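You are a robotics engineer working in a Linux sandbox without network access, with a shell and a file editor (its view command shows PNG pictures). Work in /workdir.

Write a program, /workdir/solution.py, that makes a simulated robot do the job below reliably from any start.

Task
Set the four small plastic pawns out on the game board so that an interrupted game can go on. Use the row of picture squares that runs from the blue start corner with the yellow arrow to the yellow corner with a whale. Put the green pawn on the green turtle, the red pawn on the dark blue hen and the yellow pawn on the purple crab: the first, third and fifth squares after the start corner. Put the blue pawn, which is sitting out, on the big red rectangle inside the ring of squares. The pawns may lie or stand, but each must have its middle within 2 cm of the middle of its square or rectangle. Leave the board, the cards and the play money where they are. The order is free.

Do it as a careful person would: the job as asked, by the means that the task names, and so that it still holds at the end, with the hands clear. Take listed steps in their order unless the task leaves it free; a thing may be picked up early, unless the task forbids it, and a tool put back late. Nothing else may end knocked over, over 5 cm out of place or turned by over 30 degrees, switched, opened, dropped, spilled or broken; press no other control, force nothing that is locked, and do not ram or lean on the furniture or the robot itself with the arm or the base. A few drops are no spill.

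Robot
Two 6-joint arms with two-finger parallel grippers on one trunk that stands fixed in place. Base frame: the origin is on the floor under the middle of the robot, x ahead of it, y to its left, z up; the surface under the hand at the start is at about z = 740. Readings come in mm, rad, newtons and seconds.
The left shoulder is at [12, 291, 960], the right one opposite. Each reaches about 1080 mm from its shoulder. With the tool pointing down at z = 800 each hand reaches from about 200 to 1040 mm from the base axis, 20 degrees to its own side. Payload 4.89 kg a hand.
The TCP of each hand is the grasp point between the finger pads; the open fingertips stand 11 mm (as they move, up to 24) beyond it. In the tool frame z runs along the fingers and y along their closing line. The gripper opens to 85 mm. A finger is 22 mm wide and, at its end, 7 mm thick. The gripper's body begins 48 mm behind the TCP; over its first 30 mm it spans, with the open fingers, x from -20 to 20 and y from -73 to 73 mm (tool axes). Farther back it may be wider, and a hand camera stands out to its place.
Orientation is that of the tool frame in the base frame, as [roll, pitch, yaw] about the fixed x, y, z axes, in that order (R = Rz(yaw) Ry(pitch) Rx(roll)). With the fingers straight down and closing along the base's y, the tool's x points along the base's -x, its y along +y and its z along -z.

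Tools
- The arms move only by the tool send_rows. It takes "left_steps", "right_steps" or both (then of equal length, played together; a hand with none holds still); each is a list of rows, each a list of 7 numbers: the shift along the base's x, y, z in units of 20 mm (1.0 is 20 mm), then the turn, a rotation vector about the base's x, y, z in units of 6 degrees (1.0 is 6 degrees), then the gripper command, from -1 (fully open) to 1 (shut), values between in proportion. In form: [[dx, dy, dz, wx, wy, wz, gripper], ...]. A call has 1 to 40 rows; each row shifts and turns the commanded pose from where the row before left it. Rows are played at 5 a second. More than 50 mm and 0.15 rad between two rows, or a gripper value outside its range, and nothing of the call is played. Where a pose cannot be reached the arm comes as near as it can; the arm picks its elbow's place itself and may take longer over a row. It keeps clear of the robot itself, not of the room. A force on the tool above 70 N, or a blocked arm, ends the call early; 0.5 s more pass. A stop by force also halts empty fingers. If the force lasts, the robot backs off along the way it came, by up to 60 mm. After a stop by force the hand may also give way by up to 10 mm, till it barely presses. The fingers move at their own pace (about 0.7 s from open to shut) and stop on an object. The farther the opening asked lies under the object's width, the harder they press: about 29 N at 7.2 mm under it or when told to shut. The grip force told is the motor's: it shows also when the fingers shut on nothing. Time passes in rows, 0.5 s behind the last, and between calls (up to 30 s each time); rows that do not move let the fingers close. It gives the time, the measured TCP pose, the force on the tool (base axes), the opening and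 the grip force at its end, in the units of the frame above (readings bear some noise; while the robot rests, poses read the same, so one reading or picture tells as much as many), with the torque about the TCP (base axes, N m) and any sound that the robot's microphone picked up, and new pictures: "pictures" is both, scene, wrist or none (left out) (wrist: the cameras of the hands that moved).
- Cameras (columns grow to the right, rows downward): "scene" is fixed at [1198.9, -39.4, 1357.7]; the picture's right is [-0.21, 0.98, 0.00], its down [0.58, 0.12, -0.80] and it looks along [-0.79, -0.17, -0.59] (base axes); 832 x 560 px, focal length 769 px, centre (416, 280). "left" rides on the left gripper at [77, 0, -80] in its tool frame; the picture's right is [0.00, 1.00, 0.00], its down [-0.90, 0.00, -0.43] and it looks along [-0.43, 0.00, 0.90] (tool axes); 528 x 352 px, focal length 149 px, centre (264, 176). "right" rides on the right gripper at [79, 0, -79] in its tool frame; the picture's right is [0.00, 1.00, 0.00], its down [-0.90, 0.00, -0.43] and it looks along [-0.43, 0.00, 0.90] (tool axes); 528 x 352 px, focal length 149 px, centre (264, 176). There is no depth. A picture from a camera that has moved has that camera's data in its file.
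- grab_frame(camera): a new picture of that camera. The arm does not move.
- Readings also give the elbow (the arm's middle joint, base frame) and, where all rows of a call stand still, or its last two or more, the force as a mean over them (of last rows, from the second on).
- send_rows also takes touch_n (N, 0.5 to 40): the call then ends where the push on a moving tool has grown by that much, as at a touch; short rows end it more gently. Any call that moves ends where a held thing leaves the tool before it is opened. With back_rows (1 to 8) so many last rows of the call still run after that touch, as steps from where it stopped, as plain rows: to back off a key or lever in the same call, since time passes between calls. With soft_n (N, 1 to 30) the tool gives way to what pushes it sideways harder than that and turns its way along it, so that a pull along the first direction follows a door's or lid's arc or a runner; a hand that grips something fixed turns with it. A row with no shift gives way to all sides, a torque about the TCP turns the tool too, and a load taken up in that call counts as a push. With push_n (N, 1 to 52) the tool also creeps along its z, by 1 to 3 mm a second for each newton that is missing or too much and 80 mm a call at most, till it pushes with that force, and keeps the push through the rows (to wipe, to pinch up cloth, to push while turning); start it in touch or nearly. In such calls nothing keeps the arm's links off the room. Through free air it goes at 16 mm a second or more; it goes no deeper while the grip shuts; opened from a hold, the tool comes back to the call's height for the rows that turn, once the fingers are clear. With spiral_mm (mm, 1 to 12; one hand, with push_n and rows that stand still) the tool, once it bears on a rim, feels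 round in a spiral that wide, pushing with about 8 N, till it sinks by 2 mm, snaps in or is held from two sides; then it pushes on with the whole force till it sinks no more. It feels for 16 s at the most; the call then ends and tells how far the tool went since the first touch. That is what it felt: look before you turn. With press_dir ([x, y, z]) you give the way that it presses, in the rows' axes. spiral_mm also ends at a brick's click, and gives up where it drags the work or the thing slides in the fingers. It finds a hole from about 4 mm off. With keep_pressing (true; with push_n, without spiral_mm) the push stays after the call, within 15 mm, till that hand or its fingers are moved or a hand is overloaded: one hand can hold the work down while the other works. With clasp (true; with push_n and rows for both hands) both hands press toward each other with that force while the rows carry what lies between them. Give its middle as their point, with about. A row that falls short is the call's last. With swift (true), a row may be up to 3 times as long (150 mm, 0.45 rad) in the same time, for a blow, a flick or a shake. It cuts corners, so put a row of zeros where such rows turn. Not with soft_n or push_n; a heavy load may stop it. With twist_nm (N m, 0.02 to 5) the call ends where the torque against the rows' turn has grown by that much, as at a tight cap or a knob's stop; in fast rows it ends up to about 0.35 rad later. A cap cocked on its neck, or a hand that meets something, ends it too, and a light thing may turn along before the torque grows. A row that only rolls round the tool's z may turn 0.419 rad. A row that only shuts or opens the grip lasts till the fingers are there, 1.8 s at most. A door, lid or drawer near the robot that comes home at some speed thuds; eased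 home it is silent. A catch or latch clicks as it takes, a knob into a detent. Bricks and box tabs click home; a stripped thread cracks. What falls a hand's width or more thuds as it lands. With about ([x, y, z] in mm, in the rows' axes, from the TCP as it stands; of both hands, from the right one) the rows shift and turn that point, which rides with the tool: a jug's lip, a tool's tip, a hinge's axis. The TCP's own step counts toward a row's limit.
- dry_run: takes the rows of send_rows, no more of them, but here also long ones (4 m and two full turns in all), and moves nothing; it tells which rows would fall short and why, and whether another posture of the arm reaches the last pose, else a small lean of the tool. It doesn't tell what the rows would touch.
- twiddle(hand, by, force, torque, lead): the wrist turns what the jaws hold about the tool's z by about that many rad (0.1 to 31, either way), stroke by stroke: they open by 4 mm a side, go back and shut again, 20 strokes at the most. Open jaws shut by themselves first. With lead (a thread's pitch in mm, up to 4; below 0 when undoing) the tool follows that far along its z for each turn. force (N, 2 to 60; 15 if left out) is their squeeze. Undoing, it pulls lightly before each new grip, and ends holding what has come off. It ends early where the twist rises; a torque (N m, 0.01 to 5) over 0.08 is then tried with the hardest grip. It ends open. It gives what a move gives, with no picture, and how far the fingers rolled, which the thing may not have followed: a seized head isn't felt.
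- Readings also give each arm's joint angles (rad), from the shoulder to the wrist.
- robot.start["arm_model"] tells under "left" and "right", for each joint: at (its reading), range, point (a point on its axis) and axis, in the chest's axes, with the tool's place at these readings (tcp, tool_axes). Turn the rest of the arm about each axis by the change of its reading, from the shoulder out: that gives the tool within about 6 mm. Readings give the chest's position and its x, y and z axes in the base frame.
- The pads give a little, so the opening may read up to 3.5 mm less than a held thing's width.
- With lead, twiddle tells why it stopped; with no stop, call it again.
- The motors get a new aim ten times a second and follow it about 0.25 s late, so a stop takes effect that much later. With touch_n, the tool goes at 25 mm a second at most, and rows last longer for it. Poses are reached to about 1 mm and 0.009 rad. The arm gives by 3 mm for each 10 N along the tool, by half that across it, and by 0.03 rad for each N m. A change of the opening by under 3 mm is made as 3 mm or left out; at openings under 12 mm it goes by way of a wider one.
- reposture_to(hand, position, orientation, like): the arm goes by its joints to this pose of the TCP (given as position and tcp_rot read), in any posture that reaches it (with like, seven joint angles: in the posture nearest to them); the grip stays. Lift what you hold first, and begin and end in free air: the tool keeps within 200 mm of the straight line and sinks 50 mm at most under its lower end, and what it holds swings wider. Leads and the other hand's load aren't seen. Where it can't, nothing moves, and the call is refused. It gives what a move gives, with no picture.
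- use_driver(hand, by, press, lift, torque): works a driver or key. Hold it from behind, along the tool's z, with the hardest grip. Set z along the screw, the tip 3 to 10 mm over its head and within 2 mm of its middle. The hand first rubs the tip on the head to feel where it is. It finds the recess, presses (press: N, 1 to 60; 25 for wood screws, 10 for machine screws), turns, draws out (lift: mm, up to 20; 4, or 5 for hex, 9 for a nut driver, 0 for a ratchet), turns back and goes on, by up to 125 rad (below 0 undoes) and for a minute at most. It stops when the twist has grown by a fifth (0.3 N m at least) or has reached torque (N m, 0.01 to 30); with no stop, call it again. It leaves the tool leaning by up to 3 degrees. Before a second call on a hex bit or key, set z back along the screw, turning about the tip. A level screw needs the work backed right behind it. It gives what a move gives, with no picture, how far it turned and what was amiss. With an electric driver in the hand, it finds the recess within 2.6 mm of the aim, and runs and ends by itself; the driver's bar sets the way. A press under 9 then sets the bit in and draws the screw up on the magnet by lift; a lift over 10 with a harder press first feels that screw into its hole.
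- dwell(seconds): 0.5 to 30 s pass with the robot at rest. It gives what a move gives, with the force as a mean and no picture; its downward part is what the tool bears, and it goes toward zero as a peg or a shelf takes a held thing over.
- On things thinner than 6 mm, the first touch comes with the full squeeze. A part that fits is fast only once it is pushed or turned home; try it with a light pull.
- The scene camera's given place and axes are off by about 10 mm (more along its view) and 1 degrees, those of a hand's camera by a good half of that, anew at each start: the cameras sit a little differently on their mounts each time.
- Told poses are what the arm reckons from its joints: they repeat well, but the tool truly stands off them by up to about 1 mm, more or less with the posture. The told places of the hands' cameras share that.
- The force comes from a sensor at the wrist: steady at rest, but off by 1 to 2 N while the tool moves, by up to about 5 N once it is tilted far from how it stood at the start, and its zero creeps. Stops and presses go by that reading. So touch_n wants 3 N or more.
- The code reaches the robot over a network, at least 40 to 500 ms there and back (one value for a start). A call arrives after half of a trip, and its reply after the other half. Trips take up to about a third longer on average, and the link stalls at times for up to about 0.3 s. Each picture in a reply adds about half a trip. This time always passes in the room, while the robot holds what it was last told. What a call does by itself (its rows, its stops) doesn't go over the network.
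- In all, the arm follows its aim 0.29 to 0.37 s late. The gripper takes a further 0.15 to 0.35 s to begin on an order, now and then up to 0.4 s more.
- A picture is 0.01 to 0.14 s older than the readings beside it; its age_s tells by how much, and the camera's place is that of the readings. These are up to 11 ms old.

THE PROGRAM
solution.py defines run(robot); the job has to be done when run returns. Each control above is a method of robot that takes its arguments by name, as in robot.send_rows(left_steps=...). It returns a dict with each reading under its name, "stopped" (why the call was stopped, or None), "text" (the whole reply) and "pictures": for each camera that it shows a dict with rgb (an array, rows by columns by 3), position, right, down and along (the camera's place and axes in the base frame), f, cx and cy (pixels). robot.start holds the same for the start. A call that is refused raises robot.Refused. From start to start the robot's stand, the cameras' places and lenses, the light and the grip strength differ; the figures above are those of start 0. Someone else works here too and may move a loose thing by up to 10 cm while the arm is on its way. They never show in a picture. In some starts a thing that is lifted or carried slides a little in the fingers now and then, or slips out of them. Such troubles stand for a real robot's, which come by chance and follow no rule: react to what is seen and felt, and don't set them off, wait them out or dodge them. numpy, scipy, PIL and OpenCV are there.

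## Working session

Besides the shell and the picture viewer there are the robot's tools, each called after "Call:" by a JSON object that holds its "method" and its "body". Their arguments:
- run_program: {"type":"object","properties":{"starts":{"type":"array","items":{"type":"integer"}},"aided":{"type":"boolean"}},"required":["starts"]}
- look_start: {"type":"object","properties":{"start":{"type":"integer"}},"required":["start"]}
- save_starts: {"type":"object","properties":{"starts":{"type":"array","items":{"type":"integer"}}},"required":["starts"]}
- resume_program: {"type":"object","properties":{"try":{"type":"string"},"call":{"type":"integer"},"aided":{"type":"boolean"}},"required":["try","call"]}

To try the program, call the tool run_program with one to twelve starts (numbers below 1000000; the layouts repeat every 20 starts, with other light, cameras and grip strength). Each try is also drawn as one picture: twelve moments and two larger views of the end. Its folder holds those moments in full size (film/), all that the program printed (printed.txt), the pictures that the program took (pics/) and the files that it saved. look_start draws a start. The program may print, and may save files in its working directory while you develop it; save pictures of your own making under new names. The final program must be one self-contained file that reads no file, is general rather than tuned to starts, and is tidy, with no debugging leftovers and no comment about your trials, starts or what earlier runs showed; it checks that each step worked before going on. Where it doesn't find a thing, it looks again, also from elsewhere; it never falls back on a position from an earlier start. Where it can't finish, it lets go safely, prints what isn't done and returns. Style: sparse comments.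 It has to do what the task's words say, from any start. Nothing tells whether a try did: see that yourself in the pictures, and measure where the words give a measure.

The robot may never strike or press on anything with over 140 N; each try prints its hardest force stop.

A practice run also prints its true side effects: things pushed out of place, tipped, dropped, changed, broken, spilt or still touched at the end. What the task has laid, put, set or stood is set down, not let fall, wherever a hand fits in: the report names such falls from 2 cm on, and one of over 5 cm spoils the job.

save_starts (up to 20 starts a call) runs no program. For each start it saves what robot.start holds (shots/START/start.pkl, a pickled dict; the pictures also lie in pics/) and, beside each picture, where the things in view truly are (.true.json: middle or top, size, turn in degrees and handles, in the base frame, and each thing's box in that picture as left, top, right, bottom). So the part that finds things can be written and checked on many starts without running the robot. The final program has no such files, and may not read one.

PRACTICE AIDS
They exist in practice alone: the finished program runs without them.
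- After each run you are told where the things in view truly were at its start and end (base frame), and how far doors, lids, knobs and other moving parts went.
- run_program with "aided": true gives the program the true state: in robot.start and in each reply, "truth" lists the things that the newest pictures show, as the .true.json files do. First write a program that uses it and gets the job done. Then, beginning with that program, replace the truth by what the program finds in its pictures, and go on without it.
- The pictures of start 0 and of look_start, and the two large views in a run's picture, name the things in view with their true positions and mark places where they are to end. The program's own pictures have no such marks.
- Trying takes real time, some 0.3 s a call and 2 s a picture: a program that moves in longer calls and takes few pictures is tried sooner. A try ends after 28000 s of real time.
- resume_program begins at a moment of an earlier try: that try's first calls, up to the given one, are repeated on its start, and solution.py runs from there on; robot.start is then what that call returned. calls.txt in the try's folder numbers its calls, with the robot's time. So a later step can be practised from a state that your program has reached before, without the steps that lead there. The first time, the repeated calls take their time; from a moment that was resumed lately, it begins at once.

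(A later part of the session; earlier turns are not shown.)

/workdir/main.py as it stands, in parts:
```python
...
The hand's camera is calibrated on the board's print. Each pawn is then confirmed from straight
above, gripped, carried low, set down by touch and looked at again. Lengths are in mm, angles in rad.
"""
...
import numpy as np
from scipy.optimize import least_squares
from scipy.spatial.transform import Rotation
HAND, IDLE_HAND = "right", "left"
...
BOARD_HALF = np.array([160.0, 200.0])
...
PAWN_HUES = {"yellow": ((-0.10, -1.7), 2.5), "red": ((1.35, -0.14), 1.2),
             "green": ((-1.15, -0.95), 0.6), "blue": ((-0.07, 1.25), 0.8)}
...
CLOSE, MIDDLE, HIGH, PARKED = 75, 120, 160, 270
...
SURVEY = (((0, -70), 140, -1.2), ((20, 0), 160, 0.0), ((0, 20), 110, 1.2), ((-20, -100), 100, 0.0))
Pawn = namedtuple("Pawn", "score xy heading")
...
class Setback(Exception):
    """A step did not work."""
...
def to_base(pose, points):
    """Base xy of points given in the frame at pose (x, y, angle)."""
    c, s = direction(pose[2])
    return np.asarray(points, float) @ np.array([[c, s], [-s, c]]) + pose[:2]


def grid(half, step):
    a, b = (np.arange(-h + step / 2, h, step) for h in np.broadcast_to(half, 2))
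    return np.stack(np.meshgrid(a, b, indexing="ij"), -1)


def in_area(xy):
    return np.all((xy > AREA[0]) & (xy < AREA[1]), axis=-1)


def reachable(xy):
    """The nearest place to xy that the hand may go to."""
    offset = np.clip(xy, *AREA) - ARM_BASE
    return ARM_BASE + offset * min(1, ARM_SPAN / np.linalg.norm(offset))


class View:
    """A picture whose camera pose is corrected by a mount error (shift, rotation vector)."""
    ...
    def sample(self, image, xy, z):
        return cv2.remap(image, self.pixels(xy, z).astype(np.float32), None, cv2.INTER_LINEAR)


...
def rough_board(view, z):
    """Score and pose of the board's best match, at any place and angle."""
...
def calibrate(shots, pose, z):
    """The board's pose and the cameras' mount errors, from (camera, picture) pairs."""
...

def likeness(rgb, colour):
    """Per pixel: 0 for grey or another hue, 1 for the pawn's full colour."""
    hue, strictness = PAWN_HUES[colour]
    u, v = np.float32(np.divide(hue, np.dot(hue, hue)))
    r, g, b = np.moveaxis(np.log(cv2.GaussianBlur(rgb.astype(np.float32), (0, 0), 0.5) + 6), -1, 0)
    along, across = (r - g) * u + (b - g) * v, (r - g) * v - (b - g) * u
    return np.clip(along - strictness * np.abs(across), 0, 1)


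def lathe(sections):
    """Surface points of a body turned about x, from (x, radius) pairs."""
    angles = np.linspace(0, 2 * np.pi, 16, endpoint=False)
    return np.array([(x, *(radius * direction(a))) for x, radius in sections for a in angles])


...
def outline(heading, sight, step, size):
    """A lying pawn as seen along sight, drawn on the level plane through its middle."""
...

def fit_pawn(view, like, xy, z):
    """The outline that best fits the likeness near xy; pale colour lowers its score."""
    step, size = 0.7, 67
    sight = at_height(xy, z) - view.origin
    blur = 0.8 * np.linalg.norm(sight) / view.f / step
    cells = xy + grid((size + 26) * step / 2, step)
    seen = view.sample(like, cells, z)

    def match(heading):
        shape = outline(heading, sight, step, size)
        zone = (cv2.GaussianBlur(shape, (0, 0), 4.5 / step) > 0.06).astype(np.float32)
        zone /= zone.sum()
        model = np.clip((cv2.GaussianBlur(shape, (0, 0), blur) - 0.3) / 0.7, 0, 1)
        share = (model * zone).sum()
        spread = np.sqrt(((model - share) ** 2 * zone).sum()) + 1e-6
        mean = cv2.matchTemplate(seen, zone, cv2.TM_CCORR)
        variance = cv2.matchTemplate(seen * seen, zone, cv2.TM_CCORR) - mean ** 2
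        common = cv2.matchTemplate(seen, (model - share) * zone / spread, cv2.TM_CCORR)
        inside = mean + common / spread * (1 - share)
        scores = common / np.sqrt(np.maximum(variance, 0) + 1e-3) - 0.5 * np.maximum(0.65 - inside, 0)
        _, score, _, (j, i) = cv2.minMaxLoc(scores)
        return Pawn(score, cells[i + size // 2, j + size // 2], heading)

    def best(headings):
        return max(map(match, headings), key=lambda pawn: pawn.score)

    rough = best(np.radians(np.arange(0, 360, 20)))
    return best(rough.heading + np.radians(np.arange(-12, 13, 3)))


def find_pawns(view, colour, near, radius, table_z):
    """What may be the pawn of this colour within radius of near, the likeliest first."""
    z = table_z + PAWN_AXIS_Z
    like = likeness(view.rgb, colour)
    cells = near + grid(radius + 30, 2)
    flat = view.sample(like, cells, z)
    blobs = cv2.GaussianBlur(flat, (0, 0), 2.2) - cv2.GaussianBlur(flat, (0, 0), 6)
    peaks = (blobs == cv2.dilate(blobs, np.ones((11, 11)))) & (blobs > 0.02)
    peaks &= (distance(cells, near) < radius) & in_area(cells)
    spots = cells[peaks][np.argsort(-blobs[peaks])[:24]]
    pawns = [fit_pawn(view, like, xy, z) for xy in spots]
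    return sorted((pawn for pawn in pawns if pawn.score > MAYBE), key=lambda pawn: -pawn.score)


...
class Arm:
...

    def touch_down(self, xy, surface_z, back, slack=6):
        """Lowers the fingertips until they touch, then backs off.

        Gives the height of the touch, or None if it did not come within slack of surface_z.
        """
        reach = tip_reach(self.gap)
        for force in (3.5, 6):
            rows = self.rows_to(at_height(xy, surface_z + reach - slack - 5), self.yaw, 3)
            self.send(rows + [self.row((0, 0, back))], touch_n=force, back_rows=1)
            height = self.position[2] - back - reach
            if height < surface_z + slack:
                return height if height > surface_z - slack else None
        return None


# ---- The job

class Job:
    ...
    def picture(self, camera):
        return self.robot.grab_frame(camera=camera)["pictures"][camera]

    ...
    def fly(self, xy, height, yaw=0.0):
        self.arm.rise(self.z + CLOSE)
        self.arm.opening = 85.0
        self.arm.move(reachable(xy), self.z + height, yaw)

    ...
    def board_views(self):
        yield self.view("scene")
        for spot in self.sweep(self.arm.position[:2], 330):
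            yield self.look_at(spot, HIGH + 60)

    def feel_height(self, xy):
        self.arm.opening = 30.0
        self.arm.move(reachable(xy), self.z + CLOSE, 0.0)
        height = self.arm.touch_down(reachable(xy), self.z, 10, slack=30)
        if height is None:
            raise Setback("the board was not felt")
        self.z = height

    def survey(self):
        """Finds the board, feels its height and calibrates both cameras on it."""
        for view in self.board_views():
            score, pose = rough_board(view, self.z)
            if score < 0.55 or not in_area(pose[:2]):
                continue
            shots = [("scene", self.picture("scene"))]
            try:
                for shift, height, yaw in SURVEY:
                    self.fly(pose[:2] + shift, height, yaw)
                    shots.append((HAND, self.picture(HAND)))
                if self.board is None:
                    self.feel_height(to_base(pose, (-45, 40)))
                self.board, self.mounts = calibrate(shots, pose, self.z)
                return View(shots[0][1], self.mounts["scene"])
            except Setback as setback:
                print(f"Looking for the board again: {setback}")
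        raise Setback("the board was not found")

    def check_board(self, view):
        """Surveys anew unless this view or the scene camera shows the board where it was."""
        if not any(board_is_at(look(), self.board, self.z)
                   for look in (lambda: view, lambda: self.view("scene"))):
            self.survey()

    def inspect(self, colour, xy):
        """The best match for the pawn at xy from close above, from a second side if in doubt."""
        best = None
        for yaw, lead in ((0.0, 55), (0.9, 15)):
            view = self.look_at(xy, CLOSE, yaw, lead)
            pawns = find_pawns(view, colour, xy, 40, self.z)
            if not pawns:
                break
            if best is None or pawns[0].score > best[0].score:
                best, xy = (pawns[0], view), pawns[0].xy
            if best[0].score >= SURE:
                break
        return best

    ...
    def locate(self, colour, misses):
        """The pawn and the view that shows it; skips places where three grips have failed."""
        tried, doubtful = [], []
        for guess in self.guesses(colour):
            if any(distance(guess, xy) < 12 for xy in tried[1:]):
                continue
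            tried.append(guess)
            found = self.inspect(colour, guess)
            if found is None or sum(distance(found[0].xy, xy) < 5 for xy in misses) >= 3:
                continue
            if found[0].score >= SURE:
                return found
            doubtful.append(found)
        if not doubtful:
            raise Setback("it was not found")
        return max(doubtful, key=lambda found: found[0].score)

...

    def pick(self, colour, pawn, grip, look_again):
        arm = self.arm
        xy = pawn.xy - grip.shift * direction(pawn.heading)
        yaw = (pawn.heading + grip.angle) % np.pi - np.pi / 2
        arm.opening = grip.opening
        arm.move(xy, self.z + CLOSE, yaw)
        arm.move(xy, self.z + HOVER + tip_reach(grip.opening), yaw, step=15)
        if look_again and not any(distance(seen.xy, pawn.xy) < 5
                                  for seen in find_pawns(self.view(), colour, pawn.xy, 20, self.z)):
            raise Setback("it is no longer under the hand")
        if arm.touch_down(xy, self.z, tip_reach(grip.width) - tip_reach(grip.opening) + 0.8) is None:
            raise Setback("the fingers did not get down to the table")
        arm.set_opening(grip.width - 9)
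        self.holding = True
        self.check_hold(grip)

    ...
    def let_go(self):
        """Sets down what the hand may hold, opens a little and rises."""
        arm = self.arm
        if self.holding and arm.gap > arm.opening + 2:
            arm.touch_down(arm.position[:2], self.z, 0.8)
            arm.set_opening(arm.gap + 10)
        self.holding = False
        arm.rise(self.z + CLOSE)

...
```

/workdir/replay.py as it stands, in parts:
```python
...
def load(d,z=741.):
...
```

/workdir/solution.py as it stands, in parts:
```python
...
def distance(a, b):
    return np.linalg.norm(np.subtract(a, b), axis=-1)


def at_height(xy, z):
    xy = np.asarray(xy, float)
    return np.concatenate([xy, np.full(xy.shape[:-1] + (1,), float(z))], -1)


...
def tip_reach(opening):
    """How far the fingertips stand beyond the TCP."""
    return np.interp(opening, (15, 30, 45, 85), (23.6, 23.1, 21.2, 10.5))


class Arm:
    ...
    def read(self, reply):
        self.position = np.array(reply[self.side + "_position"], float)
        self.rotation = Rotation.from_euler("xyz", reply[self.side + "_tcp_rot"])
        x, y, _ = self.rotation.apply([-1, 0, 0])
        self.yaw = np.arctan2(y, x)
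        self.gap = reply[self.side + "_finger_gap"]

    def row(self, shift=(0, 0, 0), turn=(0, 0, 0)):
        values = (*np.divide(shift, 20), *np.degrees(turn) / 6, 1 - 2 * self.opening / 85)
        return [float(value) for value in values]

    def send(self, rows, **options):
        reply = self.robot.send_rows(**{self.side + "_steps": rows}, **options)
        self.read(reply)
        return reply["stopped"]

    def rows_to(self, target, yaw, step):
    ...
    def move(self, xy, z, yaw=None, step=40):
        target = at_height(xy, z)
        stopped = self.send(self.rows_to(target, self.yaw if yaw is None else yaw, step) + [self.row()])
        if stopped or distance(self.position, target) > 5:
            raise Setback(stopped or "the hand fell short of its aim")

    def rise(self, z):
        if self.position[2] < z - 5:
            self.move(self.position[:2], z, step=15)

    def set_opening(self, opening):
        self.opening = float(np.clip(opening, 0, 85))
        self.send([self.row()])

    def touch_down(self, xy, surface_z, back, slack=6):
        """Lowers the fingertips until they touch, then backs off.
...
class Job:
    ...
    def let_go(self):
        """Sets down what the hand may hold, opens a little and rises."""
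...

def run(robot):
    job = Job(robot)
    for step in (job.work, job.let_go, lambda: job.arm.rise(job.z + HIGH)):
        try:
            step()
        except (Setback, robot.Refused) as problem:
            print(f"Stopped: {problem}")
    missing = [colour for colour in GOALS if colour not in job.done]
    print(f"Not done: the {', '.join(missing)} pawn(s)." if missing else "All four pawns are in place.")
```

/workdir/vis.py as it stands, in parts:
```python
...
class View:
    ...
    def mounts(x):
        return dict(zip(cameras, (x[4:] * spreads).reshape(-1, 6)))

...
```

Call:
{"method": "resume_program", "body": {"try": "007_start22", "call": 67, "aided": true}}

```text
start 22: the program ran to its end; ended at 147 s after 11 calls; force stops 0; side effects: none; picture: runs/008_start22/film.png
truly, at the start (base frame, mm): green pawn middle [755.0, -372.0, 745.0], turned -90.0 degrees; turtle square top [545.0, -126.0, 741.0], turned -90.0 degrees; red pawn middle [630.0, -257.0, 745.0], turned -90.0 degrees; dark blue hen square top [545.0, -46.0, 741.0], turned -90.0 degrees; yellow pawn middle [805.0, -272.0, 745.0], turned -90.0 degrees; purple crab square top [545.0, 39.0, 741.0], turned -90.0 degrees; blue pawn middle [685.0, -312.0, 745.0], turned -90.0 degrees; red card field top [659.0, -74.0, 741.0], turned -90.0 degrees; game board middle [671.0, -1.0, 741.0], its own corners [[511.0, 200.0, 740.0], [511.0, -201.0, 743.0], [830.0, -201.0, 746.0], [830.0, 200.0, 749.0]], 100% lying open; yellow-backed silver whale card middle [453.0, 53.0, 746.0], its own corners [[417.0, 77.0, 746.0], [420.0, 27.0, 746.0], [490.0, 30.0, 746.0], [487.0, 80.0, 746.0]], 100% lying open; yellow-backed starfish card middle [456.0, 48.0, 742.0],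 its own corners [[422.0, 74.0, 742.0], [421.0, 24.0, 742.0], [491.0, 21.0, 742.0], [492.0, 71.0, 742.0]], 100% lying open; yellow-backed red crane card middle [452.0, 52.0, 745.0], its own corners [[417.0, 76.0, 745.0], [418.0, 26.0, 745.0], [488.0, 29.0, 745.0], [487.0, 79.0, 745.0]], 100% lying open; yellow-backed dark blue hen card middle [455.0, 47.0, 741.0], its own corners [[422.0, 74.0, 741.0], [419.0, 24.0, 741.0], [489.0, 19.0, 741.0], [492.0, 69.0, 741.0]], 100% lying open; yellow-backed speckled hen card middle [451.0, 51.0, 744.0], its own corners [[416.0, 75.0, 744.0], [417.0, 25.0, 744.0], [487.0, 26.0, 744.0], [486.0, 76.0, 744.0]], 100% lying open; yellow-backed golden moth card middle [450.0, 54.0, 744.0], its own corners [[414.0, 77.0, 744.0], [417.0, 27.0, 744.0], [487.0, 30.0, 744.0], [484.0, 80.0, 744.0]], 100% lying open; blue-backed grey heron card middle [458.0, -44.0, 744.0], its own corners [[426.0, -14.0, 744.0], [419.0, -64.0, 744.0], [489.0, -74.0, 744.0], [496.0, -24.0, 744.0]], 100% lying open
truly, at the end (base frame, mm): green pawn middle [544.0, -126.0, 746.0], turned -96.0 degrees; turtle square top [545.0, -126.0, 741.0], turned -90.0 degrees; red pawn middle [545.0, -46.0, 746.0], turned -90.0 degrees; dark blue hen square top [545.0, -46.0, 741.0], turned -90.0 degrees; yellow pawn middle [544.0, 38.0, 746.0], turned -85.0 degrees; purple crab square top [545.0, 39.0, 741.0], turned -90.0 degrees; blue pawn middle [658.0, -75.0, 746.0], turned -73.0 degrees; red card field top [659.0, -74.0, 741.0], turned -90.0 degrees; game board middle [671.0, 0.0, 741.0], its own corners [[511.0, 200.0, 740.0], [511.0, -201.0, 743.0], [830.0, -201.0, 746.0], [830.0, 200.0, 749.0]], 100% lying open; blue-backed brown snail card middle [458.0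, -56.0, 744.0], its own corners [[417.0, -41.0, 744.0], [430.0, -89.0, 744.0], [498.0, -71.0, 744.0], [485.0, -23.0, 744.0]], 100% lying open; blue-backed golden pheasant card middle [457.0, -53.0, 745.0], its own corners [[419.0, -33.0, 745.0], [426.0, -83.0, 745.0], [495.0, -73.0, 745.0], [488.0, -23.0, 745.0]], 100% lying open; blue-backed green carp card middle [458.0, -48.0, 745.0], its own corners [[421.0, -25.0, 745.0], [424.0, -75.0, 745.0], [494.0, -71.0, 745.0], [491.0, -21.0, 745.0]], 100% lying open; blue-backed grey heron card middle [458.0, -44.0, 744.0], its own corners [[426.0, -14.0, 744.0], [419.0, -64.0, 744.0], [489.0, -74.0, 744.0], [496.0, -24.0, 744.0]], 100% lying open; blue-backed red beetle card middle [456.0, -57.0, 743.0], its own corners [[416.0, -40.0, 743.0], [426.0, -89.0, 743.0], [495.0, -74.0, 743.0], [485.0, -25.0, 743.0]], 100% lying open; blue-backed golden carp card middle [455.0, -52.0, 746.0], its own corners [[416.0, -33.0, 746.0], [424.0, -83.0, 746.0], [493.0, -71.0, 746.0], [485.0, -21.0, 746.0]], 100% lying open; blue-backed green snail card middle [456.0, -42.0, 742.0], its own corners [[422.0, -15.0, 742.0], [419.0, -64.0, 742.0], [489.0, -69.0, 742.0], [492.0, -20.0, 742.0]], 100% lying open
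start [659.2 -75.3 784.7] 26.2 {'green': [544.0, -126.0, 746.0, -96.0], 'red': [545.0, -46.0, 746.0, -91.0], 'yellow': [544.0, 38.0, 746.0, -85.0], 'blue': [658.0, -75.0, 766.0, -88.0]}
t: 141.3
left_position: [380.5, 479.2, 1009.4]
left_tcp_rot: [-3.142, 0.0, -3.142]
left_ft_force: [1.2, 0.4, 0.4]
left_ft_torque: [-0.07, 0.17, 0.01]
left_finger_gap: 85.1
left_grip_force: 0.1
left_joint angles: [-0.607, -0.449, 0.0, 2.255, 1.806, 1.571, -0.607]
left_elbow: [-87.2, 308.9, 1343.0]
right_position: [659.6, -75.7, 765.3]
right_tcp_rot: [-3.138, 0.005, 3.105]
right_ft_force: [0.3, 0.0, 0.4]
right_ft_torque: [0.0, 0.05, 0.01]
right_finger_gap: 26.2
right_grip_force: 21.2
right_joint angles: [0.328, 0.747, 0.0, 1.566, 2.316, 1.576, 0.365]
right_elbow: [330.9, -320.1, 1272.1]
right jo
touched [659.6 -75.7 765.3] 26.2 {'green': [544.0, -126.0, 746.0, -96.0], 'red': [545.0, -46.0, 746.0, -90.0], 'yellow': [544.0, 38.0, 746.0, -85.0], 'blue': [658.0, -75.0, 747.0, -84.0]}
opened [659.6 -75.7 765.4] 36.5 {'green': [544.0, -126.0, 746.0, -96.0], 'red': [545.0, -46.0, 746.0, -90.0], 'yellow': [544.0, 38.0, 746.0, -85.0], 'blue': [658.0, -75.0, 746.0, -73.0]}
risen [659.3 -75.5 815.9] 36.5 {'green': [544.0, -126.0, 746.0, -96.0], 'red': [545.0, -46.0, 746.0, -90.0], 'yellow': [544.0, 38.0, 746.0, -85.0], 'blue': [658.0, -75.0, 746.0, -73.0]}
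```

```bash
cd /workdir; cp good1.py solution.py
```

```text
(no output)
```

```bash
cd /workdir; python - <<'E'
s=open('/workdir/good1.py').read()
s=s[:s.index('def run(robot):')]+'''
def run(robot):
    job=Job(robot); arm=job.arm; job.z=741.0; T={}
    def tell(tag,skip=()):
        r=robot.grab_frame(camera="left"); ch=[]
        for t in r["truth"]:
            if "pawn" in t["name"]:
                c=t["name"].split()[0]; n=np.array(t["centre"]+[t["yaw"]])
                if c in T and c not in skip and (distance(T[c][:3],n[:3])>1.2 or abs(T[c][3]-n[3])>2.5): ch.append((c,(n-T[c]).tolist()))
                T[c]=n
        if ch: print(round(r["t"]),tag,ch)
    arm.opening=18.0; job.holding=True
    tell("start"); print(T); job.let_go(); tell("placed",["blue"])
    for i in range(12):
        robot.dwell(seconds=25); tell("dwell")
    print("touches")
    arm.opening=30.
    for i in range(16):
        xy=np.array([(659,-30),(600,-140),(700,100),(600,0)][i%4],float)
        arm.move(xy,job.z+50,0.); tell("moved")
        arm.touch_down(xy,job.z,.8); tell(f"touch {xy}")
        arm.rise(job.z+50); tell("rise")
    print("end",T)
'''
open('/workdir/solution.py','w').write(s)
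E
```

```text
(no output)
```

Call:
{"method": "resume_program", "body": {"try": "007_start22", "call": 67, "aided": true}}

```text
start 22: the program crashed; ended at 145 s after 5 calls; force stops 0; side effects: none; picture: runs/009_start22/film.png
truly, at the start (base frame, mm): green pawn middle [755.0, -372.0, 745.0], turned -90.0 degrees; turtle square top [545.0, -126.0, 741.0], turned -90.0 degrees; red pawn middle [630.0, -257.0, 745.0], turned -90.0 degrees; dark blue hen square top [545.0, -46.0, 741.0], turned -90.0 degrees; yellow pawn middle [805.0, -272.0, 745.0], turned -90.0 degrees; purple crab square top [545.0, 39.0, 741.0], turned -90.0 degrees; blue pawn middle [685.0, -312.0, 745.0], turned -90.0 degrees; red card field top [659.0, -74.0, 741.0], turned -90.0 degrees; game board middle [671.0, -1.0, 741.0], its own corners [[511.0, 200.0, 740.0], [511.0, -201.0, 743.0], [830.0, -201.0, 746.0], [830.0, 200.0, 749.0]], 100% lying open; yellow-backed silver whale card middle [453.0, 53.0, 746.0], its own corners [[417.0, 77.0, 746.0], [420.0, 27.0, 746.0], [490.0, 30.0, 746.0], [487.0, 80.0, 746.0]], 100% lying open; yellow-backed starfish card middle [456.0, 48.0, 742.0], its own corners [[422.0, 74.0, 742.0], [421.0, 24.0, 742.0], [491.0, 21.0, 742.0], [492.0, 71.0, 742.0]], 100% lying open; yellow-backed red crane card middle [452.0, 52.0, 745.0], its own corners [[417.0, 76.0, 745.0], [418.0, 26.0, 745.0], [488.0, 29.0, 745.0], [487.0, 79.0, 745.0]], 100% lying open; yellow-backed dark blue hen card middle [455.0, 47.0, 741.0], its own corners [[422.0, 74.0, 741.0], [419.0, 24.0, 741.0], [489.0, 19.0, 741.0], [492.0, 69.0, 741.0]], 100% lying open; yellow-backed speckled hen card middle [451.0, 51.0, 744.0], its own corners [[416.0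, 75.0, 744.0], [417.0, 25.0, 744.0], [487.0, 26.0, 744.0], [486.0, 76.0, 744.0]], 100% lying open; yellow-backed golden moth card middle [450.0, 54.0, 744.0], its own corners [[414.0, 77.0, 744.0], [417.0, 27.0, 744.0], [487.0, 30.0, 744.0], [484.0, 80.0, 744.0]], 100% lying open; blue-backed grey heron card middle [458.0, -44.0, 744.0], its own corners [[426.0, -14.0, 744.0], [419.0, -64.0, 744.0], [489.0, -74.0, 744.0], [496.0, -24.0, 744.0]], 100% lying open
truly, at the end (base frame, mm): green pawn middle [547.0, -127.0, 746.0], turned -104.0 degrees; turtle square top [545.0, -126.0, 741.0], turned -90.0 degrees; red pawn middle [546.0, -46.0, 746.0], turned -91.0 degrees; dark blue hen square top [545.0, -46.0, 741.0], turned -90.0 degrees; yellow pawn middle [544.0, 38.0, 746.0], turned -85.0 degrees; purple crab square top [545.0, 39.0, 741.0], turned -90.0 degrees; blue pawn middle [658.0, -75.0, 746.0], turned -72.0 degrees; red card field top [659.0, -74.0, 741.0], turned -90.0 degrees; game board middle [671.0, 0.0, 741.0], its own corners [[511.0, 200.0, 740.0], [511.0, -201.0, 743.0], [830.0, -201.0, 746.0], [830.0, 200.0, 749.0]], 100% lying open; blue-backed brown snail card middle [458.0, -56.0, 744.0], its own corners [[417.0, -41.0, 744.0], [430.0, -89.0, 744.0], [498.0, -71.0, 744.0], [485.0, -23.0, 744.0]], 100% lying open; blue-backed golden pheasant card middle [457.0, -53.0, 745.0], its own corners [[419.0, -33.0, 745.0], [426.0, -83.0, 745.0], [495.0, -73.0, 745.0], [488.0, -23.0, 745.0]], 100% lying open; blue-backed green carp card middle [458.0, -48.0, 745.0], its own corners [[421.0, -25.0, 745.0], [424.0, -75.0, 745.0], [494.0, -71.0, 745.0], [491.0, -21.0, 745.0]], 100% lying open; blue-backed grey heron card middle [458.0, -44.0, 744.0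], its own corners [[426.0, -14.0, 744.0], [419.0, -64.0, 744.0], [489.0, -74.0, 744.0], [496.0, -24.0, 744.0]], 100% lying open; blue-backed red beetle card middle [456.0, -57.0, 743.0], its own corners [[416.0, -40.0, 743.0], [426.0, -89.0, 743.0], [495.0, -74.0, 743.0], [485.0, -25.0, 743.0]], 100% lying open; blue-backed golden carp card middle [455.0, -52.0, 746.0], its own corners [[416.0, -33.0, 746.0], [424.0, -83.0, 746.0], [493.0, -71.0, 746.0], [485.0, -21.0, 746.0]], 100% lying open; blue-backed green snail card middle [456.0, -42.0, 742.0], its own corners [[422.0, -15.0, 742.0], [419.0, -64.0, 742.0], [489.0, -69.0, 742.0], [492.0, -20.0, 742.0]], 100% lying open
{'green': array([ 544., -126.,  746.,  -96.]), 'red': array([545., -46., 746., -91.]), 'yellow': array([544.,  38., 746., -85.]), 'blue': array([658., -74., 766., -89.])}
Traceback (most recent call last):
  File "solution.py", line 596, in run
    tell("start"); print(T); job.let_go(); tell("placed",["blue"])
                                           ~~~~^^^^^^^^^^^^^^^^^^^
  File "solution.py", line 594, in tell
    if ch: print(round(r["t"]),tag,ch)
                       ~^^^^^
KeyError: 't'
```

```bash
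cd /workdir; cp good1.py solution.py
```

```text
(no output)
```

```bash
cd /workdir; python - <<'E'
s=open('/workdir/good1.py').read()
s=s[:s.index('def run(robot):')]+'''
def run(robot):
    job=Job(robot); arm=job.arm; job.z=741.0; T={}
    def tell(tag,skip=()):
        r=robot.grab_frame(camera="left"); ch=[]
        for t in r["truth"]:
            if "pawn" in t["name"]:
                c=t["name"].split()[0]; n=np.array(t["centre"]+[t["yaw"]])
                if c in T and c not in skip and (distance(T[c][:3],n[:3])>1.2 or abs(T[c][3]-n[3])>2.5): ch.append((c,(n-T[c]).astype(int).tolist()))
                T[c]=n
        if ch: print(" ",tag,ch)
    arm.opening=18.0; job.holding=True
    tell("start"); job.let_go(); tell("placed",["blue"])
    for i in range(6):
        robot.dwell(seconds=25); tell("dwell")
    arm.opening=30.
    for step in (3,1,0.5):
        print("step",step); H=[]
        for i in range(12):
            xy=np.array([(659,-30),(610,-140),(545,100),(545,-86)][i%4],float)
            arm.move(xy,job.z+50,np.pi/2 if i%4==3 else 0.)
            if i%4==3: xy=xy+[45,0]; arm.move(xy,job.z+50,0.)
            arm.move(xy,job.z+23.1+4,step=7)
            arm.send(arm.rows_to(at_height(xy,job.z+23.1-5),arm.yaw,step)+[arm.row((0,0,.8))],touch_n=3.5,back_rows=1)
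            H.append(round(arm.position[2]-23.9,1))
            tell(f"touch {xy}")
            arm.rise(job.z+50)
        print(H)
'''
open('/workdir/solution.py','w').write(s)
E
```

```text
(no output)
```

Call:
{"method": "resume_program", "body": {"try": "007_start22", "call": 67, "aided": true}}

```text
start 22: the program ran to its end; ended at 656 s after 206 calls; force stops 0; side effects: none; picture: runs/010_start22/film.png
truly, at the start (base frame, mm): green pawn middle [755.0, -372.0, 745.0], turned -90.0 degrees; turtle square top [545.0, -126.0, 741.0], turned -90.0 degrees; red pawn middle [630.0, -257.0, 745.0], turned -90.0 degrees; dark blue hen square top [545.0, -46.0, 741.0], turned -90.0 degrees; yellow pawn middle [805.0, -272.0, 745.0], turned -90.0 degrees; purple crab square top [545.0, 39.0, 741.0], turned -90.0 degrees; blue pawn middle [685.0, -312.0, 745.0], turned -90.0 degrees; red card field top [659.0, -74.0, 741.0], turned -90.0 degrees; game board middle [671.0, -1.0, 741.0], its own corners [[511.0, 200.0, 740.0], [511.0, -201.0, 743.0], [830.0, -201.0, 746.0], [830.0, 200.0, 749.0]], 100% lying open; yellow-backed silver whale card middle [453.0, 53.0, 746.0], its own corners [[417.0, 77.0, 746.0], [420.0, 27.0, 746.0], [490.0, 30.0, 746.0], [487.0, 80.0, 746.0]], 100% lying open; yellow-backed starfish card middle [456.0, 48.0, 742.0], its own corners [[422.0, 74.0, 742.0], [421.0, 24.0, 742.0], [491.0, 21.0, 742.0], [492.0, 71.0, 742.0]], 100% lying open; yellow-backed red crane card middle [452.0, 52.0, 745.0], its own corners [[417.0, 76.0, 745.0], [418.0, 26.0, 745.0], [488.0, 29.0, 745.0], [487.0, 79.0, 745.0]], 100% lying open; yellow-backed dark blue hen card middle [455.0, 47.0, 741.0], its own corners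 [[422.0, 74.0, 741.0], [419.0, 24.0, 741.0], [489.0, 19.0, 741.0], [492.0, 69.0, 741.0]], 100% lying open; yellow-backed speckled hen card middle [451.0, 51.0, 744.0], its own corners [[416.0, 75.0, 744.0], [417.0, 25.0, 744.0], [487.0, 26.0, 744.0], [486.0, 76.0, 744.0]], 100% lying open; yellow-backed golden moth card middle [450.0, 54.0, 744.0], its own corners [[414.0, 77.0, 744.0], [417.0, 27.0, 744.0], [487.0, 30.0, 744.0], [484.0, 80.0, 744.0]], 100% lying open; blue-backed grey heron card middle [458.0, -44.0, 744.0], its own corners [[426.0, -14.0, 744.0], [419.0, -64.0, 744.0], [489.0, -74.0, 744.0], [496.0, -24.0, 744.0]], 100% lying open
truly, at the end (base frame, mm): green pawn middle [547.0, -128.0, 746.0], turned -57.0 degrees; turtle square top [546.0, -126.0, 741.0], turned -90.0 degrees; red pawn middle [546.0, -46.0, 746.0], turned -78.0 degrees; dark blue hen square top [546.0, -45.0, 741.0], turned -90.0 degrees; yellow pawn middle [546.0, 38.0, 746.0], turned -85.0 degrees; purple crab square top [546.0, 39.0, 741.0], turned -90.0 degrees; blue pawn middle [659.0, -74.0, 746.0], turned -71.0 degrees; red card field top [660.0, -73.0, 741.0], turned -90.0 degrees; game board middle [672.0, 1.0, 741.0], its own corners [[512.0, 201.0, 740.0], [513.0, -200.0, 743.0], [831.0, -200.0, 746.0], [831.0, 201.0, 749.0]], 100% lying open; blue-backed brown snail card middle [458.0, -56.0, 744.0], its own corners [[417.0, -41.0, 744.0], [430.0, -89.0, 744.0], [498.0, -71.0, 744.0], [485.0, -23.0, 744.0]], 100% lying open; blue-backed golden pheasant card middle [457.0, -53.0, 745.0], its own corners [[419.0, -33.0, 745.0], [426.0, -83.0, 745.0], [495.0, -73.0, 745.0], [488.0, -23.0, 745.0]], 100% lying open; blue-backed green carp card middle [458.0, -48.0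, 745.0], its own corners [[421.0, -25.0, 745.0], [424.0, -75.0, 745.0], [494.0, -71.0, 745.0], [491.0, -21.0, 745.0]], 100% lying open; blue-backed red beetle card middle [456.0, -57.0, 743.0], its own corners [[416.0, -40.0, 743.0], [426.0, -89.0, 743.0], [495.0, -74.0, 743.0], [485.0, -25.0, 743.0]], 100% lying open; blue-backed grey heron card middle [458.0, -44.0, 744.0], its own corners [[426.0, -14.0, 744.0], [419.0, -64.0, 744.0], [489.0, -74.0, 744.0], [496.0, -24.0, 744.0]], 100% lying open; blue-backed golden carp card middle [455.0, -52.0, 746.0], its own corners [[416.0, -33.0, 746.0], [424.0, -83.0, 746.0], [493.0, -71.0, 746.0], [485.0, -21.0, 746.0]], 100% lying open; blue-backed yellow fish card middle [454.0, -59.0, 742.0], its own corners [[415.0, -39.0, 742.0], [422.0, -89.0, 742.0], [492.0, -79.0, 742.0], [485.0, -29.0, 742.0]], 100% lying open
  placed [('green', [5, -1, 0, 39])]
step 3
  touch [659. -30.] [('green', [-1, -1, 0, 0])]
  touch [659. -30.] [('yellow', [-1, -1, 0, 0]), ('blue', [0, 0, 0, -4])]
  touch [ 610. -140.] [('blue', [0, 0, 0, 4])]
  touch [659. -30.] [('yellow', [1, 1, 0, -1])]
[np.float64(741.2), np.float64(741.0), np.float64(741.0), np.float64(740.4), np.float64(740.1), np.float64(741.3), np.float64(741.2), np.float64(740.3), np.float64(740.1), np.float64(741.1), np.float64(740.9), np.float64(740.0)]
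step 1
[np.float64(741.0), np.float64(741.1), np.float64(740.8), np.float64(741.1), np.float64(740.9), np.float64(741.2), np.float64(741.0), np.float64(741.2), np.float64(741.0), np.float64(741.3), np.float64(741.0), np.float64(741.0)]
step 0.5
[np.float64(741.2), np.float64(741.2), np.float64(741.0), np.float64(741.2), np.float64(741.2), np.float64(741.2), np.float64(741.0), np.float64(741.2), np.float64(741.0), np.float64(741.2), np.float64(741.0), np.float64(741.0)]
```

```bash
cd /workdir; cp good1.py solution.py
```

```text
(no output)
```

```bash
cd /workdir; python - <<'E'
s=open('/workdir/good1.py').read()
s=s[:s.index('def run(robot):')]+'''
def run(robot):
    job=Job(robot); arm=job.arm; job.z=741.0; T={}
    def tell(tag,skip=("blue",)):
        r=robot.grab_frame(camera="left"); ch=[]
        for t in r["truth"]:
            if "pawn" in t["name"]:
                c=t["name"].split()[0]; n=np.array(t["centre"]+[t["yaw"]])
                if c in T and c not in skip and (distance(T[c][:3],n[:3])>1.5 or abs(T[c][3]-n[3])>3.5): ch.append((c,(n-T[c]).astype(int).tolist()))
                T[c]=n
        if ch: print(" ",tag,ch)
    arm.opening=18.0
    tell("start"); goal=np.array([659.,-74.])
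    for mode in ("fast","slow","none"):
        print(mode); H=[]
        for i in range(10):
            arm.move(goal,arm.position[2],0.,step=20)
            reach=tip_reach(arm.gap)
            if mode=="fast": arm.touch_down(goal,job.z,.8)
            else:
                rows=arm.rows_to(at_height(goal,job.z+reach+4),arm.yaw,4)
                n=8 if mode=="slow" else 3
                rows+=[arm.row((0,0,-1))]*n+[arm.row((0,0,.8 if mode=="slow" else 0))]
                arm.send(rows,touch_n=3.5,back_rows=1)
            h=arm.position[2]-reach
            tell(f"{i} down")
            b=T["blue"].copy()
            arm.set_opening(arm.gap+10); arm.rise(job.z+50); tell(f"{i} open")
            H.append(f"{h:.1f}/{b[2]:.0f}/{distance(b[:2],T['blue'][:2]):.0f}")
            xy=T["blue"][:2]; yaw=(np.radians(T["blue"][3]))%np.pi-np.pi/2
            arm.opening=44; arm.move(xy,job.z+45,yaw)
            arm.move(xy,job.z+tip_reach(27)+1,yaw,step=5)
            arm.set_opening(18); arm.move(arm.position[:2],arm.position[2]+21,step=7); tell(f"{i} picked")
            if abs(arm.gap-27)>4: print("gap",arm.gap); return
        print(H)
'''
open('/workdir/solution.py','w').write(s)
E
```

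```text
(no output)
```

Call:
{"method": "resume_program", "body": {"try": "007_start22", "call": 67, "aided": true}}

```text
start 22: the program ran to its end; ended at 612 s after 331 calls; force stops 0; side effects: blue pawn is still touched; picture: runs/011_start22/film.png
truly, at the start (base frame, mm): green pawn middle [755.0, -372.0, 745.0], turned -90.0 degrees; turtle square top [545.0, -126.0, 741.0], turned -90.0 degrees; red pawn middle [630.0, -257.0, 745.0], turned -90.0 degrees; dark blue hen square top [545.0, -46.0, 741.0], turned -90.0 degrees; yellow pawn middle [805.0, -272.0, 745.0], turned -90.0 degrees; purple crab square top [545.0, 39.0, 741.0], turned -90.0 degrees; blue pawn middle [685.0, -312.0, 745.0], turned -90.0 degrees; red card field top [659.0, -74.0, 741.0], turned -90.0 degrees; game board middle [671.0, -1.0, 741.0], its own corners [[511.0, 200.0, 740.0], [511.0, -201.0, 743.0], [830.0, -201.0, 746.0], [830.0, 200.0, 749.0]], 100% lying open; yellow-backed silver whale card middle [453.0, 53.0, 746.0], its own corners [[417.0, 77.0, 746.0], [420.0, 27.0, 746.0], [490.0, 30.0, 746.0], [487.0, 80.0, 746.0]], 100% lying open; yellow-backed starfish card middle [456.0, 48.0, 742.0], its own corners [[422.0, 74.0, 742.0], [421.0, 24.0, 742.0], [491.0, 21.0, 742.0], [492.0, 71.0, 742.0]], 100% lying open; yellow-backed red crane card middle [452.0, 52.0, 745.0], its own corners [[417.0, 76.0, 745.0], [418.0, 26.0, 745.0], [488.0, 29.0, 745.0], [487.0, 79.0, 745.0]], 100% lying open; yellow-backed dark blue hen card middle [455.0, 47.0, 741.0], its own corners [[422.0, 74.0, 741.0], [419.0, 24.0, 741.0], [489.0, 19.0, 741.0], [492.0, 69.0, 741.0]], 100% lying open; yellow-backed speckled hen card middle [451.0, 51.0, 744.0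], its own corners [[416.0, 75.0, 744.0], [417.0, 25.0, 744.0], [487.0, 26.0, 744.0], [486.0, 76.0, 744.0]], 100% lying open; yellow-backed golden moth card middle [450.0, 54.0, 744.0], its own corners [[414.0, 77.0, 744.0], [417.0, 27.0, 744.0], [487.0, 30.0, 744.0], [484.0, 80.0, 744.0]], 100% lying open; blue-backed grey heron card middle [458.0, -44.0, 744.0], its own corners [[426.0, -14.0, 744.0], [419.0, -64.0, 744.0], [489.0, -74.0, 744.0], [496.0, -24.0, 744.0]], 100% lying open
truly, at the end (base frame, mm): green pawn middle [538.0, -113.0, 746.0], turned -16.0 degrees; turtle square top [543.0, -122.0, 741.0], turned -90.0 degrees; red pawn middle [545.0, -43.0, 746.0], turned -97.0 degrees; dark blue hen square top [544.0, -42.0, 741.0], turned -90.0 degrees; yellow pawn middle [543.0, 42.0, 746.0], turned -85.0 degrees; purple crab square top [544.0, 43.0, 741.0], turned -90.0 degrees; blue pawn middle [658.0, -70.0, 767.0], turned -95.0 degrees; red card field top [657.0, -71.0, 741.0], turned -90.0 degrees; game board middle [669.0, 3.0, 741.0], its own corners [[512.0, 204.0, 740.0], [508.0, -196.0, 743.0], [827.0, -199.0, 746.0], [830.0, 201.0, 749.0]], 100% lying open; blue-backed brown snail card middle [458.0, -56.0, 744.0], its own corners [[417.0, -41.0, 744.0], [430.0, -89.0, 744.0], [498.0, -71.0, 744.0], [485.0, -23.0, 744.0]], 100% lying open; blue-backed golden pheasant card middle [457.0, -53.0, 745.0], its own corners [[419.0, -33.0, 745.0], [426.0, -83.0, 745.0], [495.0, -73.0, 745.0], [488.0, -23.0, 745.0]], 100% lying open; blue-backed green carp card middle [458.0, -48.0, 745.0], its own corners [[421.0, -25.0, 745.0], [424.0, -75.0, 745.0], [494.0, -71.0, 745.0], [491.0, -21.0, 745.0]], 100% lying open; blue-backed grey heron card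 middle [458.0, -44.0, 744.0], its own corners [[426.0, -14.0, 744.0], [419.0, -64.0, 744.0], [489.0, -74.0, 744.0], [496.0, -24.0, 744.0]], 100% lying open; blue-backed red beetle card middle [456.0, -57.0, 743.0], its own corners [[416.0, -40.0, 743.0], [426.0, -89.0, 743.0], [495.0, -74.0, 743.0], [485.0, -25.0, 743.0]], 100% lying open; blue-backed golden carp card middle [455.0, -52.0, 746.0], its own corners [[416.0, -33.0, 746.0], [424.0, -83.0, 746.0], [493.0, -71.0, 746.0], [485.0, -21.0, 746.0]], 100% lying open; blue-backed green snail card middle [456.0, -42.0, 742.0], its own corners [[422.0, -15.0, 742.0], [419.0, -64.0, 742.0], [489.0, -69.0, 742.0], [492.0, -20.0, 742.0]], 100% lying open
fast
  0 down [('green', [5, -2, 0, 38])]
  8 down [('green', [-1, 3, 0, 1]), ('red', [-1, 3, 0, -4]), ('yellow', [0, 3, 0, -1])]
['742.2/747/0', '742.3/746/0', '742.1/747/1', '742.3/746/1', '742.2/746/0', '742.3/746/0', '742.0/746/0', '742.2/746/0', '742.1/746/0', '742.2/746/0']
slow
  4 down [('green', [-12, 11, 0, 40]), ('red', [0, 0, 0, -5])]
['742.4/746/0', '742.4/746/1', '742.0/747/1', '742.5/746/1', '742.3/746/0', '743.0/746/0', '742.4/746/0', '742.3/746/0', '742.8/747/0', '742.1/747/0']
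none
['742.3/746/1', '741.8/746/0', '742.8/747/0', '741.9/746/0', '742.0/746/0', '742.0/746/0', '742.1/746/1', '742.5/747/0', '742.2/747/0', '742.2/746/1']
```

```bash
cd /workdir; cp good1.py solution.py
```

```text
(no output)
```

```bash
cd /workdir; python - <<'E'
s=open('good1.py').read()
def sub(a,b):
    global s
    assert s.count(a)==1,(s.count(a),a)
    s=s.replace(a,b)
def between(a,b,new):
    global s
    i=s.index(a); j=s.index(b,i); s=s[:i]+new+s[j:]

sub('''above, gripped, carried low, set down by touch and looked at again. Lengths are in mm, angles in rad.''',
    '''above, gripped, carried low, set down and looked at again. Lengths are in mm, angles in rad.''')
sub('from scipy.optimize','from scipy.fft import irfft2, rfft2\nfrom scipy.optimize')
between('def likeness(','def lathe(','''def colour_cues(rgb, colour):
    """Per pixel: likeness to the pawn's colour from 0 to 1, and chroma along and across its hue."""
    hue, strictness = PAWN_HUES[colour]
    u, v = np.float32(np.divide(hue, np.dot(hue, hue)))
    r, g, b = np.moveaxis(np.log(cv2.GaussianBlur(rgb.astype(np.float32), (0, 0), 0.5) + 4), -1, 0)
    along, across = (r - g) * u + (b - g) * v, (r - g) * v - (b - g) * u
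    likeness = np.clip(along - strictness * np.abs(across), 0, 1)
    return np.dstack([likeness, np.clip(along, -0.5, 1), np.clip(5 * across, -0.5, 0.5)])


''')
between('def fit_pawn(','    def best(headings)','''def fit_pawn(view, cues, xy, z):
    """The outline near xy that a blend of the cues matches best; pale colour lowers its score."""
    step, size, shifts = 0.7, 67, 30
    sight = at_height(xy, z) - view.origin
    blur = 0.8 * np.linalg.norm(sight) / view.f / step
    cells = xy + grid((size + shifts - 1) * step / 2, step)
    seen = np.moveaxis(view.sample(cues, cells, z), -1, 0)
    singles, pairs = rfft2(seen), rfft2(seen * seen[:, None])

    def weigh(spectra, kernel):
        sums = irfft2(spectra * rfft2(kernel, seen.shape[1:]).conj(), seen.shape[1:])
        return np.moveaxis(sums[..., :shifts, :shifts], (-2, -1), (0, 1))

    def match(heading):
        shape = outline(heading, sight, step, size)
        zone = (cv2.GaussianBlur(shape, (0, 0), 4.5 / step) > 0.06).astype(np.float32)
        zone /= zone.sum()
        model = np.clip((cv2.GaussianBlur(shape, (0, 0), blur) - 0.3) / 0.7, 0, 1)
        share = (model * zone).sum()
        spread = np.sqrt(((model - share) ** 2 * zone).sum()) + 1e-6
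        mean = weigh(singles, zone)
        covariance = weigh(pairs, zone) - mean[..., None] * mean[..., None, :] + 6e-4 * np.eye(3)
        common = weigh(singles, (model - share) * zone / spread)
        blend = np.linalg.solve(covariance, common[..., None])[..., 0]
        inside = mean[..., 0] + common[..., 0] / spread * (1 - share)
        scores = np.sqrt(np.abs((blend * common).sum(-1))) - 0.5 * np.maximum(0.65 - inside, 0)
        _, score, _, (j, i) = cv2.minMaxLoc(scores * (common[..., 0] > 0))
        return Pawn(score, cells[i + size // 2, j + size // 2], heading)

''')
sub('''    like = likeness(view.rgb, colour)
''','''    cues = colour_cues(view.rgb, colour)
''')
sub('flat = view.sample(like, cells, z)','flat = view.sample(cues, cells, z)[..., 0]')
sub('fit_pawn(view, like, xy, z) for','fit_pawn(view, cues, xy, z) for')

between('    def touch_down(','# ---- The job','''    def lower(self, xy, high, low, back):
        """Lowers the fingertips, slowly from high on, until they touch or are at low; then backs off.

        Gives the height that they came down to, or None if they were held up above high.
        """
        reach, creep = tip_reach(self.gap), int(np.ceil(high - low))
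        for force in (3.5, 6):
            rows = self.rows_to(at_height(xy, high + reach), self.yaw, 4)[:39 - creep]
            rows += [self.row((0, 0, (low - high) / creep))] * creep + [self.row((0, 0, back))]
            self.send(rows, touch_n=force, back_rows=1)
            height = self.position[2] - back - reach
            if height < high:
                return height
        return None


''')
between('    def feel_height(','    def check_board(','''    def feel_height(self, xy):
        xy, slack = reachable(xy), 14
        self.arm.opening = 30.0
        self.arm.move(xy, self.z + CLOSE, 0.0)
        height = self.arm.lower(xy, self.z + slack, self.z - slack, 10)
        if height is None or height < self.z - slack + 2:
            raise Setback("the board was not felt")
        self.z = height

    def survey(self):
        """Finds the board, feels its height and calibrates both cameras on it."""
        for view in self.board_views():
            score, pose = rough_board(view, self.z)
            if score < 0.55 or not in_area(pose[:2]):
                continue
            shots = [("scene", self.picture("scene"))]
            try:
                if self.board is None:
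                    self.feel_height(to_base(pose, (-45, 40)))
                for shift, height, yaw in SURVEY:
                    self.fly(pose[:2] + shift, height, yaw)
                    shots.append((HAND, self.picture(HAND)))
                self.board, self.mounts = calibrate(shots, pose, self.z)
                return View(shots[0][1], self.mounts["scene"])
            except Setback as setback:
                print(f"Looking for the board again: {setback}")
        raise Setback("the board was not found")

''')
open('main.py','w').write(s)
E
cat > t1.py <<'E'
from main import *
import pickle,time
C=pickle.load(open('C.pkl','rb'))
C=[c for c in C if c['kind'] in('close','hover','mid') and (c['true'] or c['b']>.68)]
t=time.time()
for c in C: c['p']=fit_pawn(c['view'],colour_cues(c['view'].rgb,c['col']),c['xy']+[2,-1],c['z'])
print(len(C),(time.time()-t)/len(C))
for K in ('close','hover','mid'):
    T=[c for c in C if c['kind']==K and c['true']];F=[c for c in C if c['kind']==K and not c['true']]
    print(K,np.sort([c['p'].score for c in T])[:8].round(2),np.sort([c['p'].score for c in F])[-5:].round(2),'dxy',np.percentile([distance(c['p'].xy,c['xy']) for c in T],[50,95,100]).round(1),'dh',np.percentile([abs((np.degrees(c['p'].heading-c['heading'])+180)%360-180) for c in T],[50,95,100]).round())
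E
OMP_NUM_THREADS=1 python t1.py
```

```text
454 0.0265937859791491
close [0.81 0.81 0.9  0.91 0.91 0.91 0.91 0.92] [0.8  0.81 0.81 0.82 0.82] dxy [0.3 0.8 1.2] dh [0. 3. 4.]
hover [0.82 0.84 0.85 0.86 0.86 0.86 0.86 0.87] [0.72 0.72 0.74 0.75 0.75] dxy [0.3 0.8 1.2] dh [0. 3. 5.]
mid [0.78 0.8  0.84 0.86 0.86 0.88 0.9  0.9 ] [0.82 0.82 0.82 0.83 0.84] dxy [0.5 0.8 1. ] dh [0. 3. 6.]
```

```bash
cd /workdir; python - <<'E'
s=open('main.py').read()
def sub(a,b):
    global s
    assert s.count(a)==1,(s.count(a),a)
    s=s.replace(a,b)
sub("self.yaw, 4)[:39 - creep]","self.yaw, 3)")
sub("xy, slack = reachable(xy), 14","xy, slack = reachable(xy), 12")
sub('''from close above, from a second side if in doubt."""''','''from close above, from more sides if in doubt."""''')
sub("((0.0, 55), (0.9, 15)):","((0.0, 55), (-0.9, 55), (0.9, 25)):")
sub('''            doubtful.append(found)
''','''            if all(distance(found[0].xy, self.places[other]) > 8 for other in self.done):
                doubtful.append(found)
''')
sub('''    def pick(self''','''    def near_board(self, xy):
        offset = to_base((0, 0, -self.board[2]), xy - self.board[:2])
        return np.all(np.abs(offset) < BOARD_HALF + 35)

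    def pick(self''')
sub('''        if arm.touch_down(xy, self.z, tip_reach(grip.width) - tip_reach(grip.opening) + 0.8) is None:
''','''        # The fingertips sink as they close. They may feel for the table, but must not jolt the board.
        sink = tip_reach(grip.width) - tip_reach(grip.opening)
        low, back = (self.z + sink + 1, 0) if self.near_board(xy) else (self.z - 5, sink + 0.8)
        if arm.lower(xy, self.z + 5, low, back) is None:
''')
sub("arm.touch_down(arm.position[:2], self.z, 0.8)","arm.lower(arm.position[:2], self.z + 5, self.z + 1.5, 0)")
open('main.py','w').write(s)
E
grep -n "touch_down\|likeness" main.py; awk 'length>105' main.py; cp main.py solution.py
```

```text
223:    """Per pixel: likeness to the pawn's colour from 0 to 1, and chroma along and across its hue."""
228:    likeness = np.clip(along - strictness * np.abs(across), 0, 1)
229:    return np.dstack([likeness, np.clip(along, -0.5, 1), np.clip(5 * across, -0.5, 0.5)])
            return min([30] + [distance(pawn.xy + side * finger, xy) for xy in others for side in (1, -1)])
```

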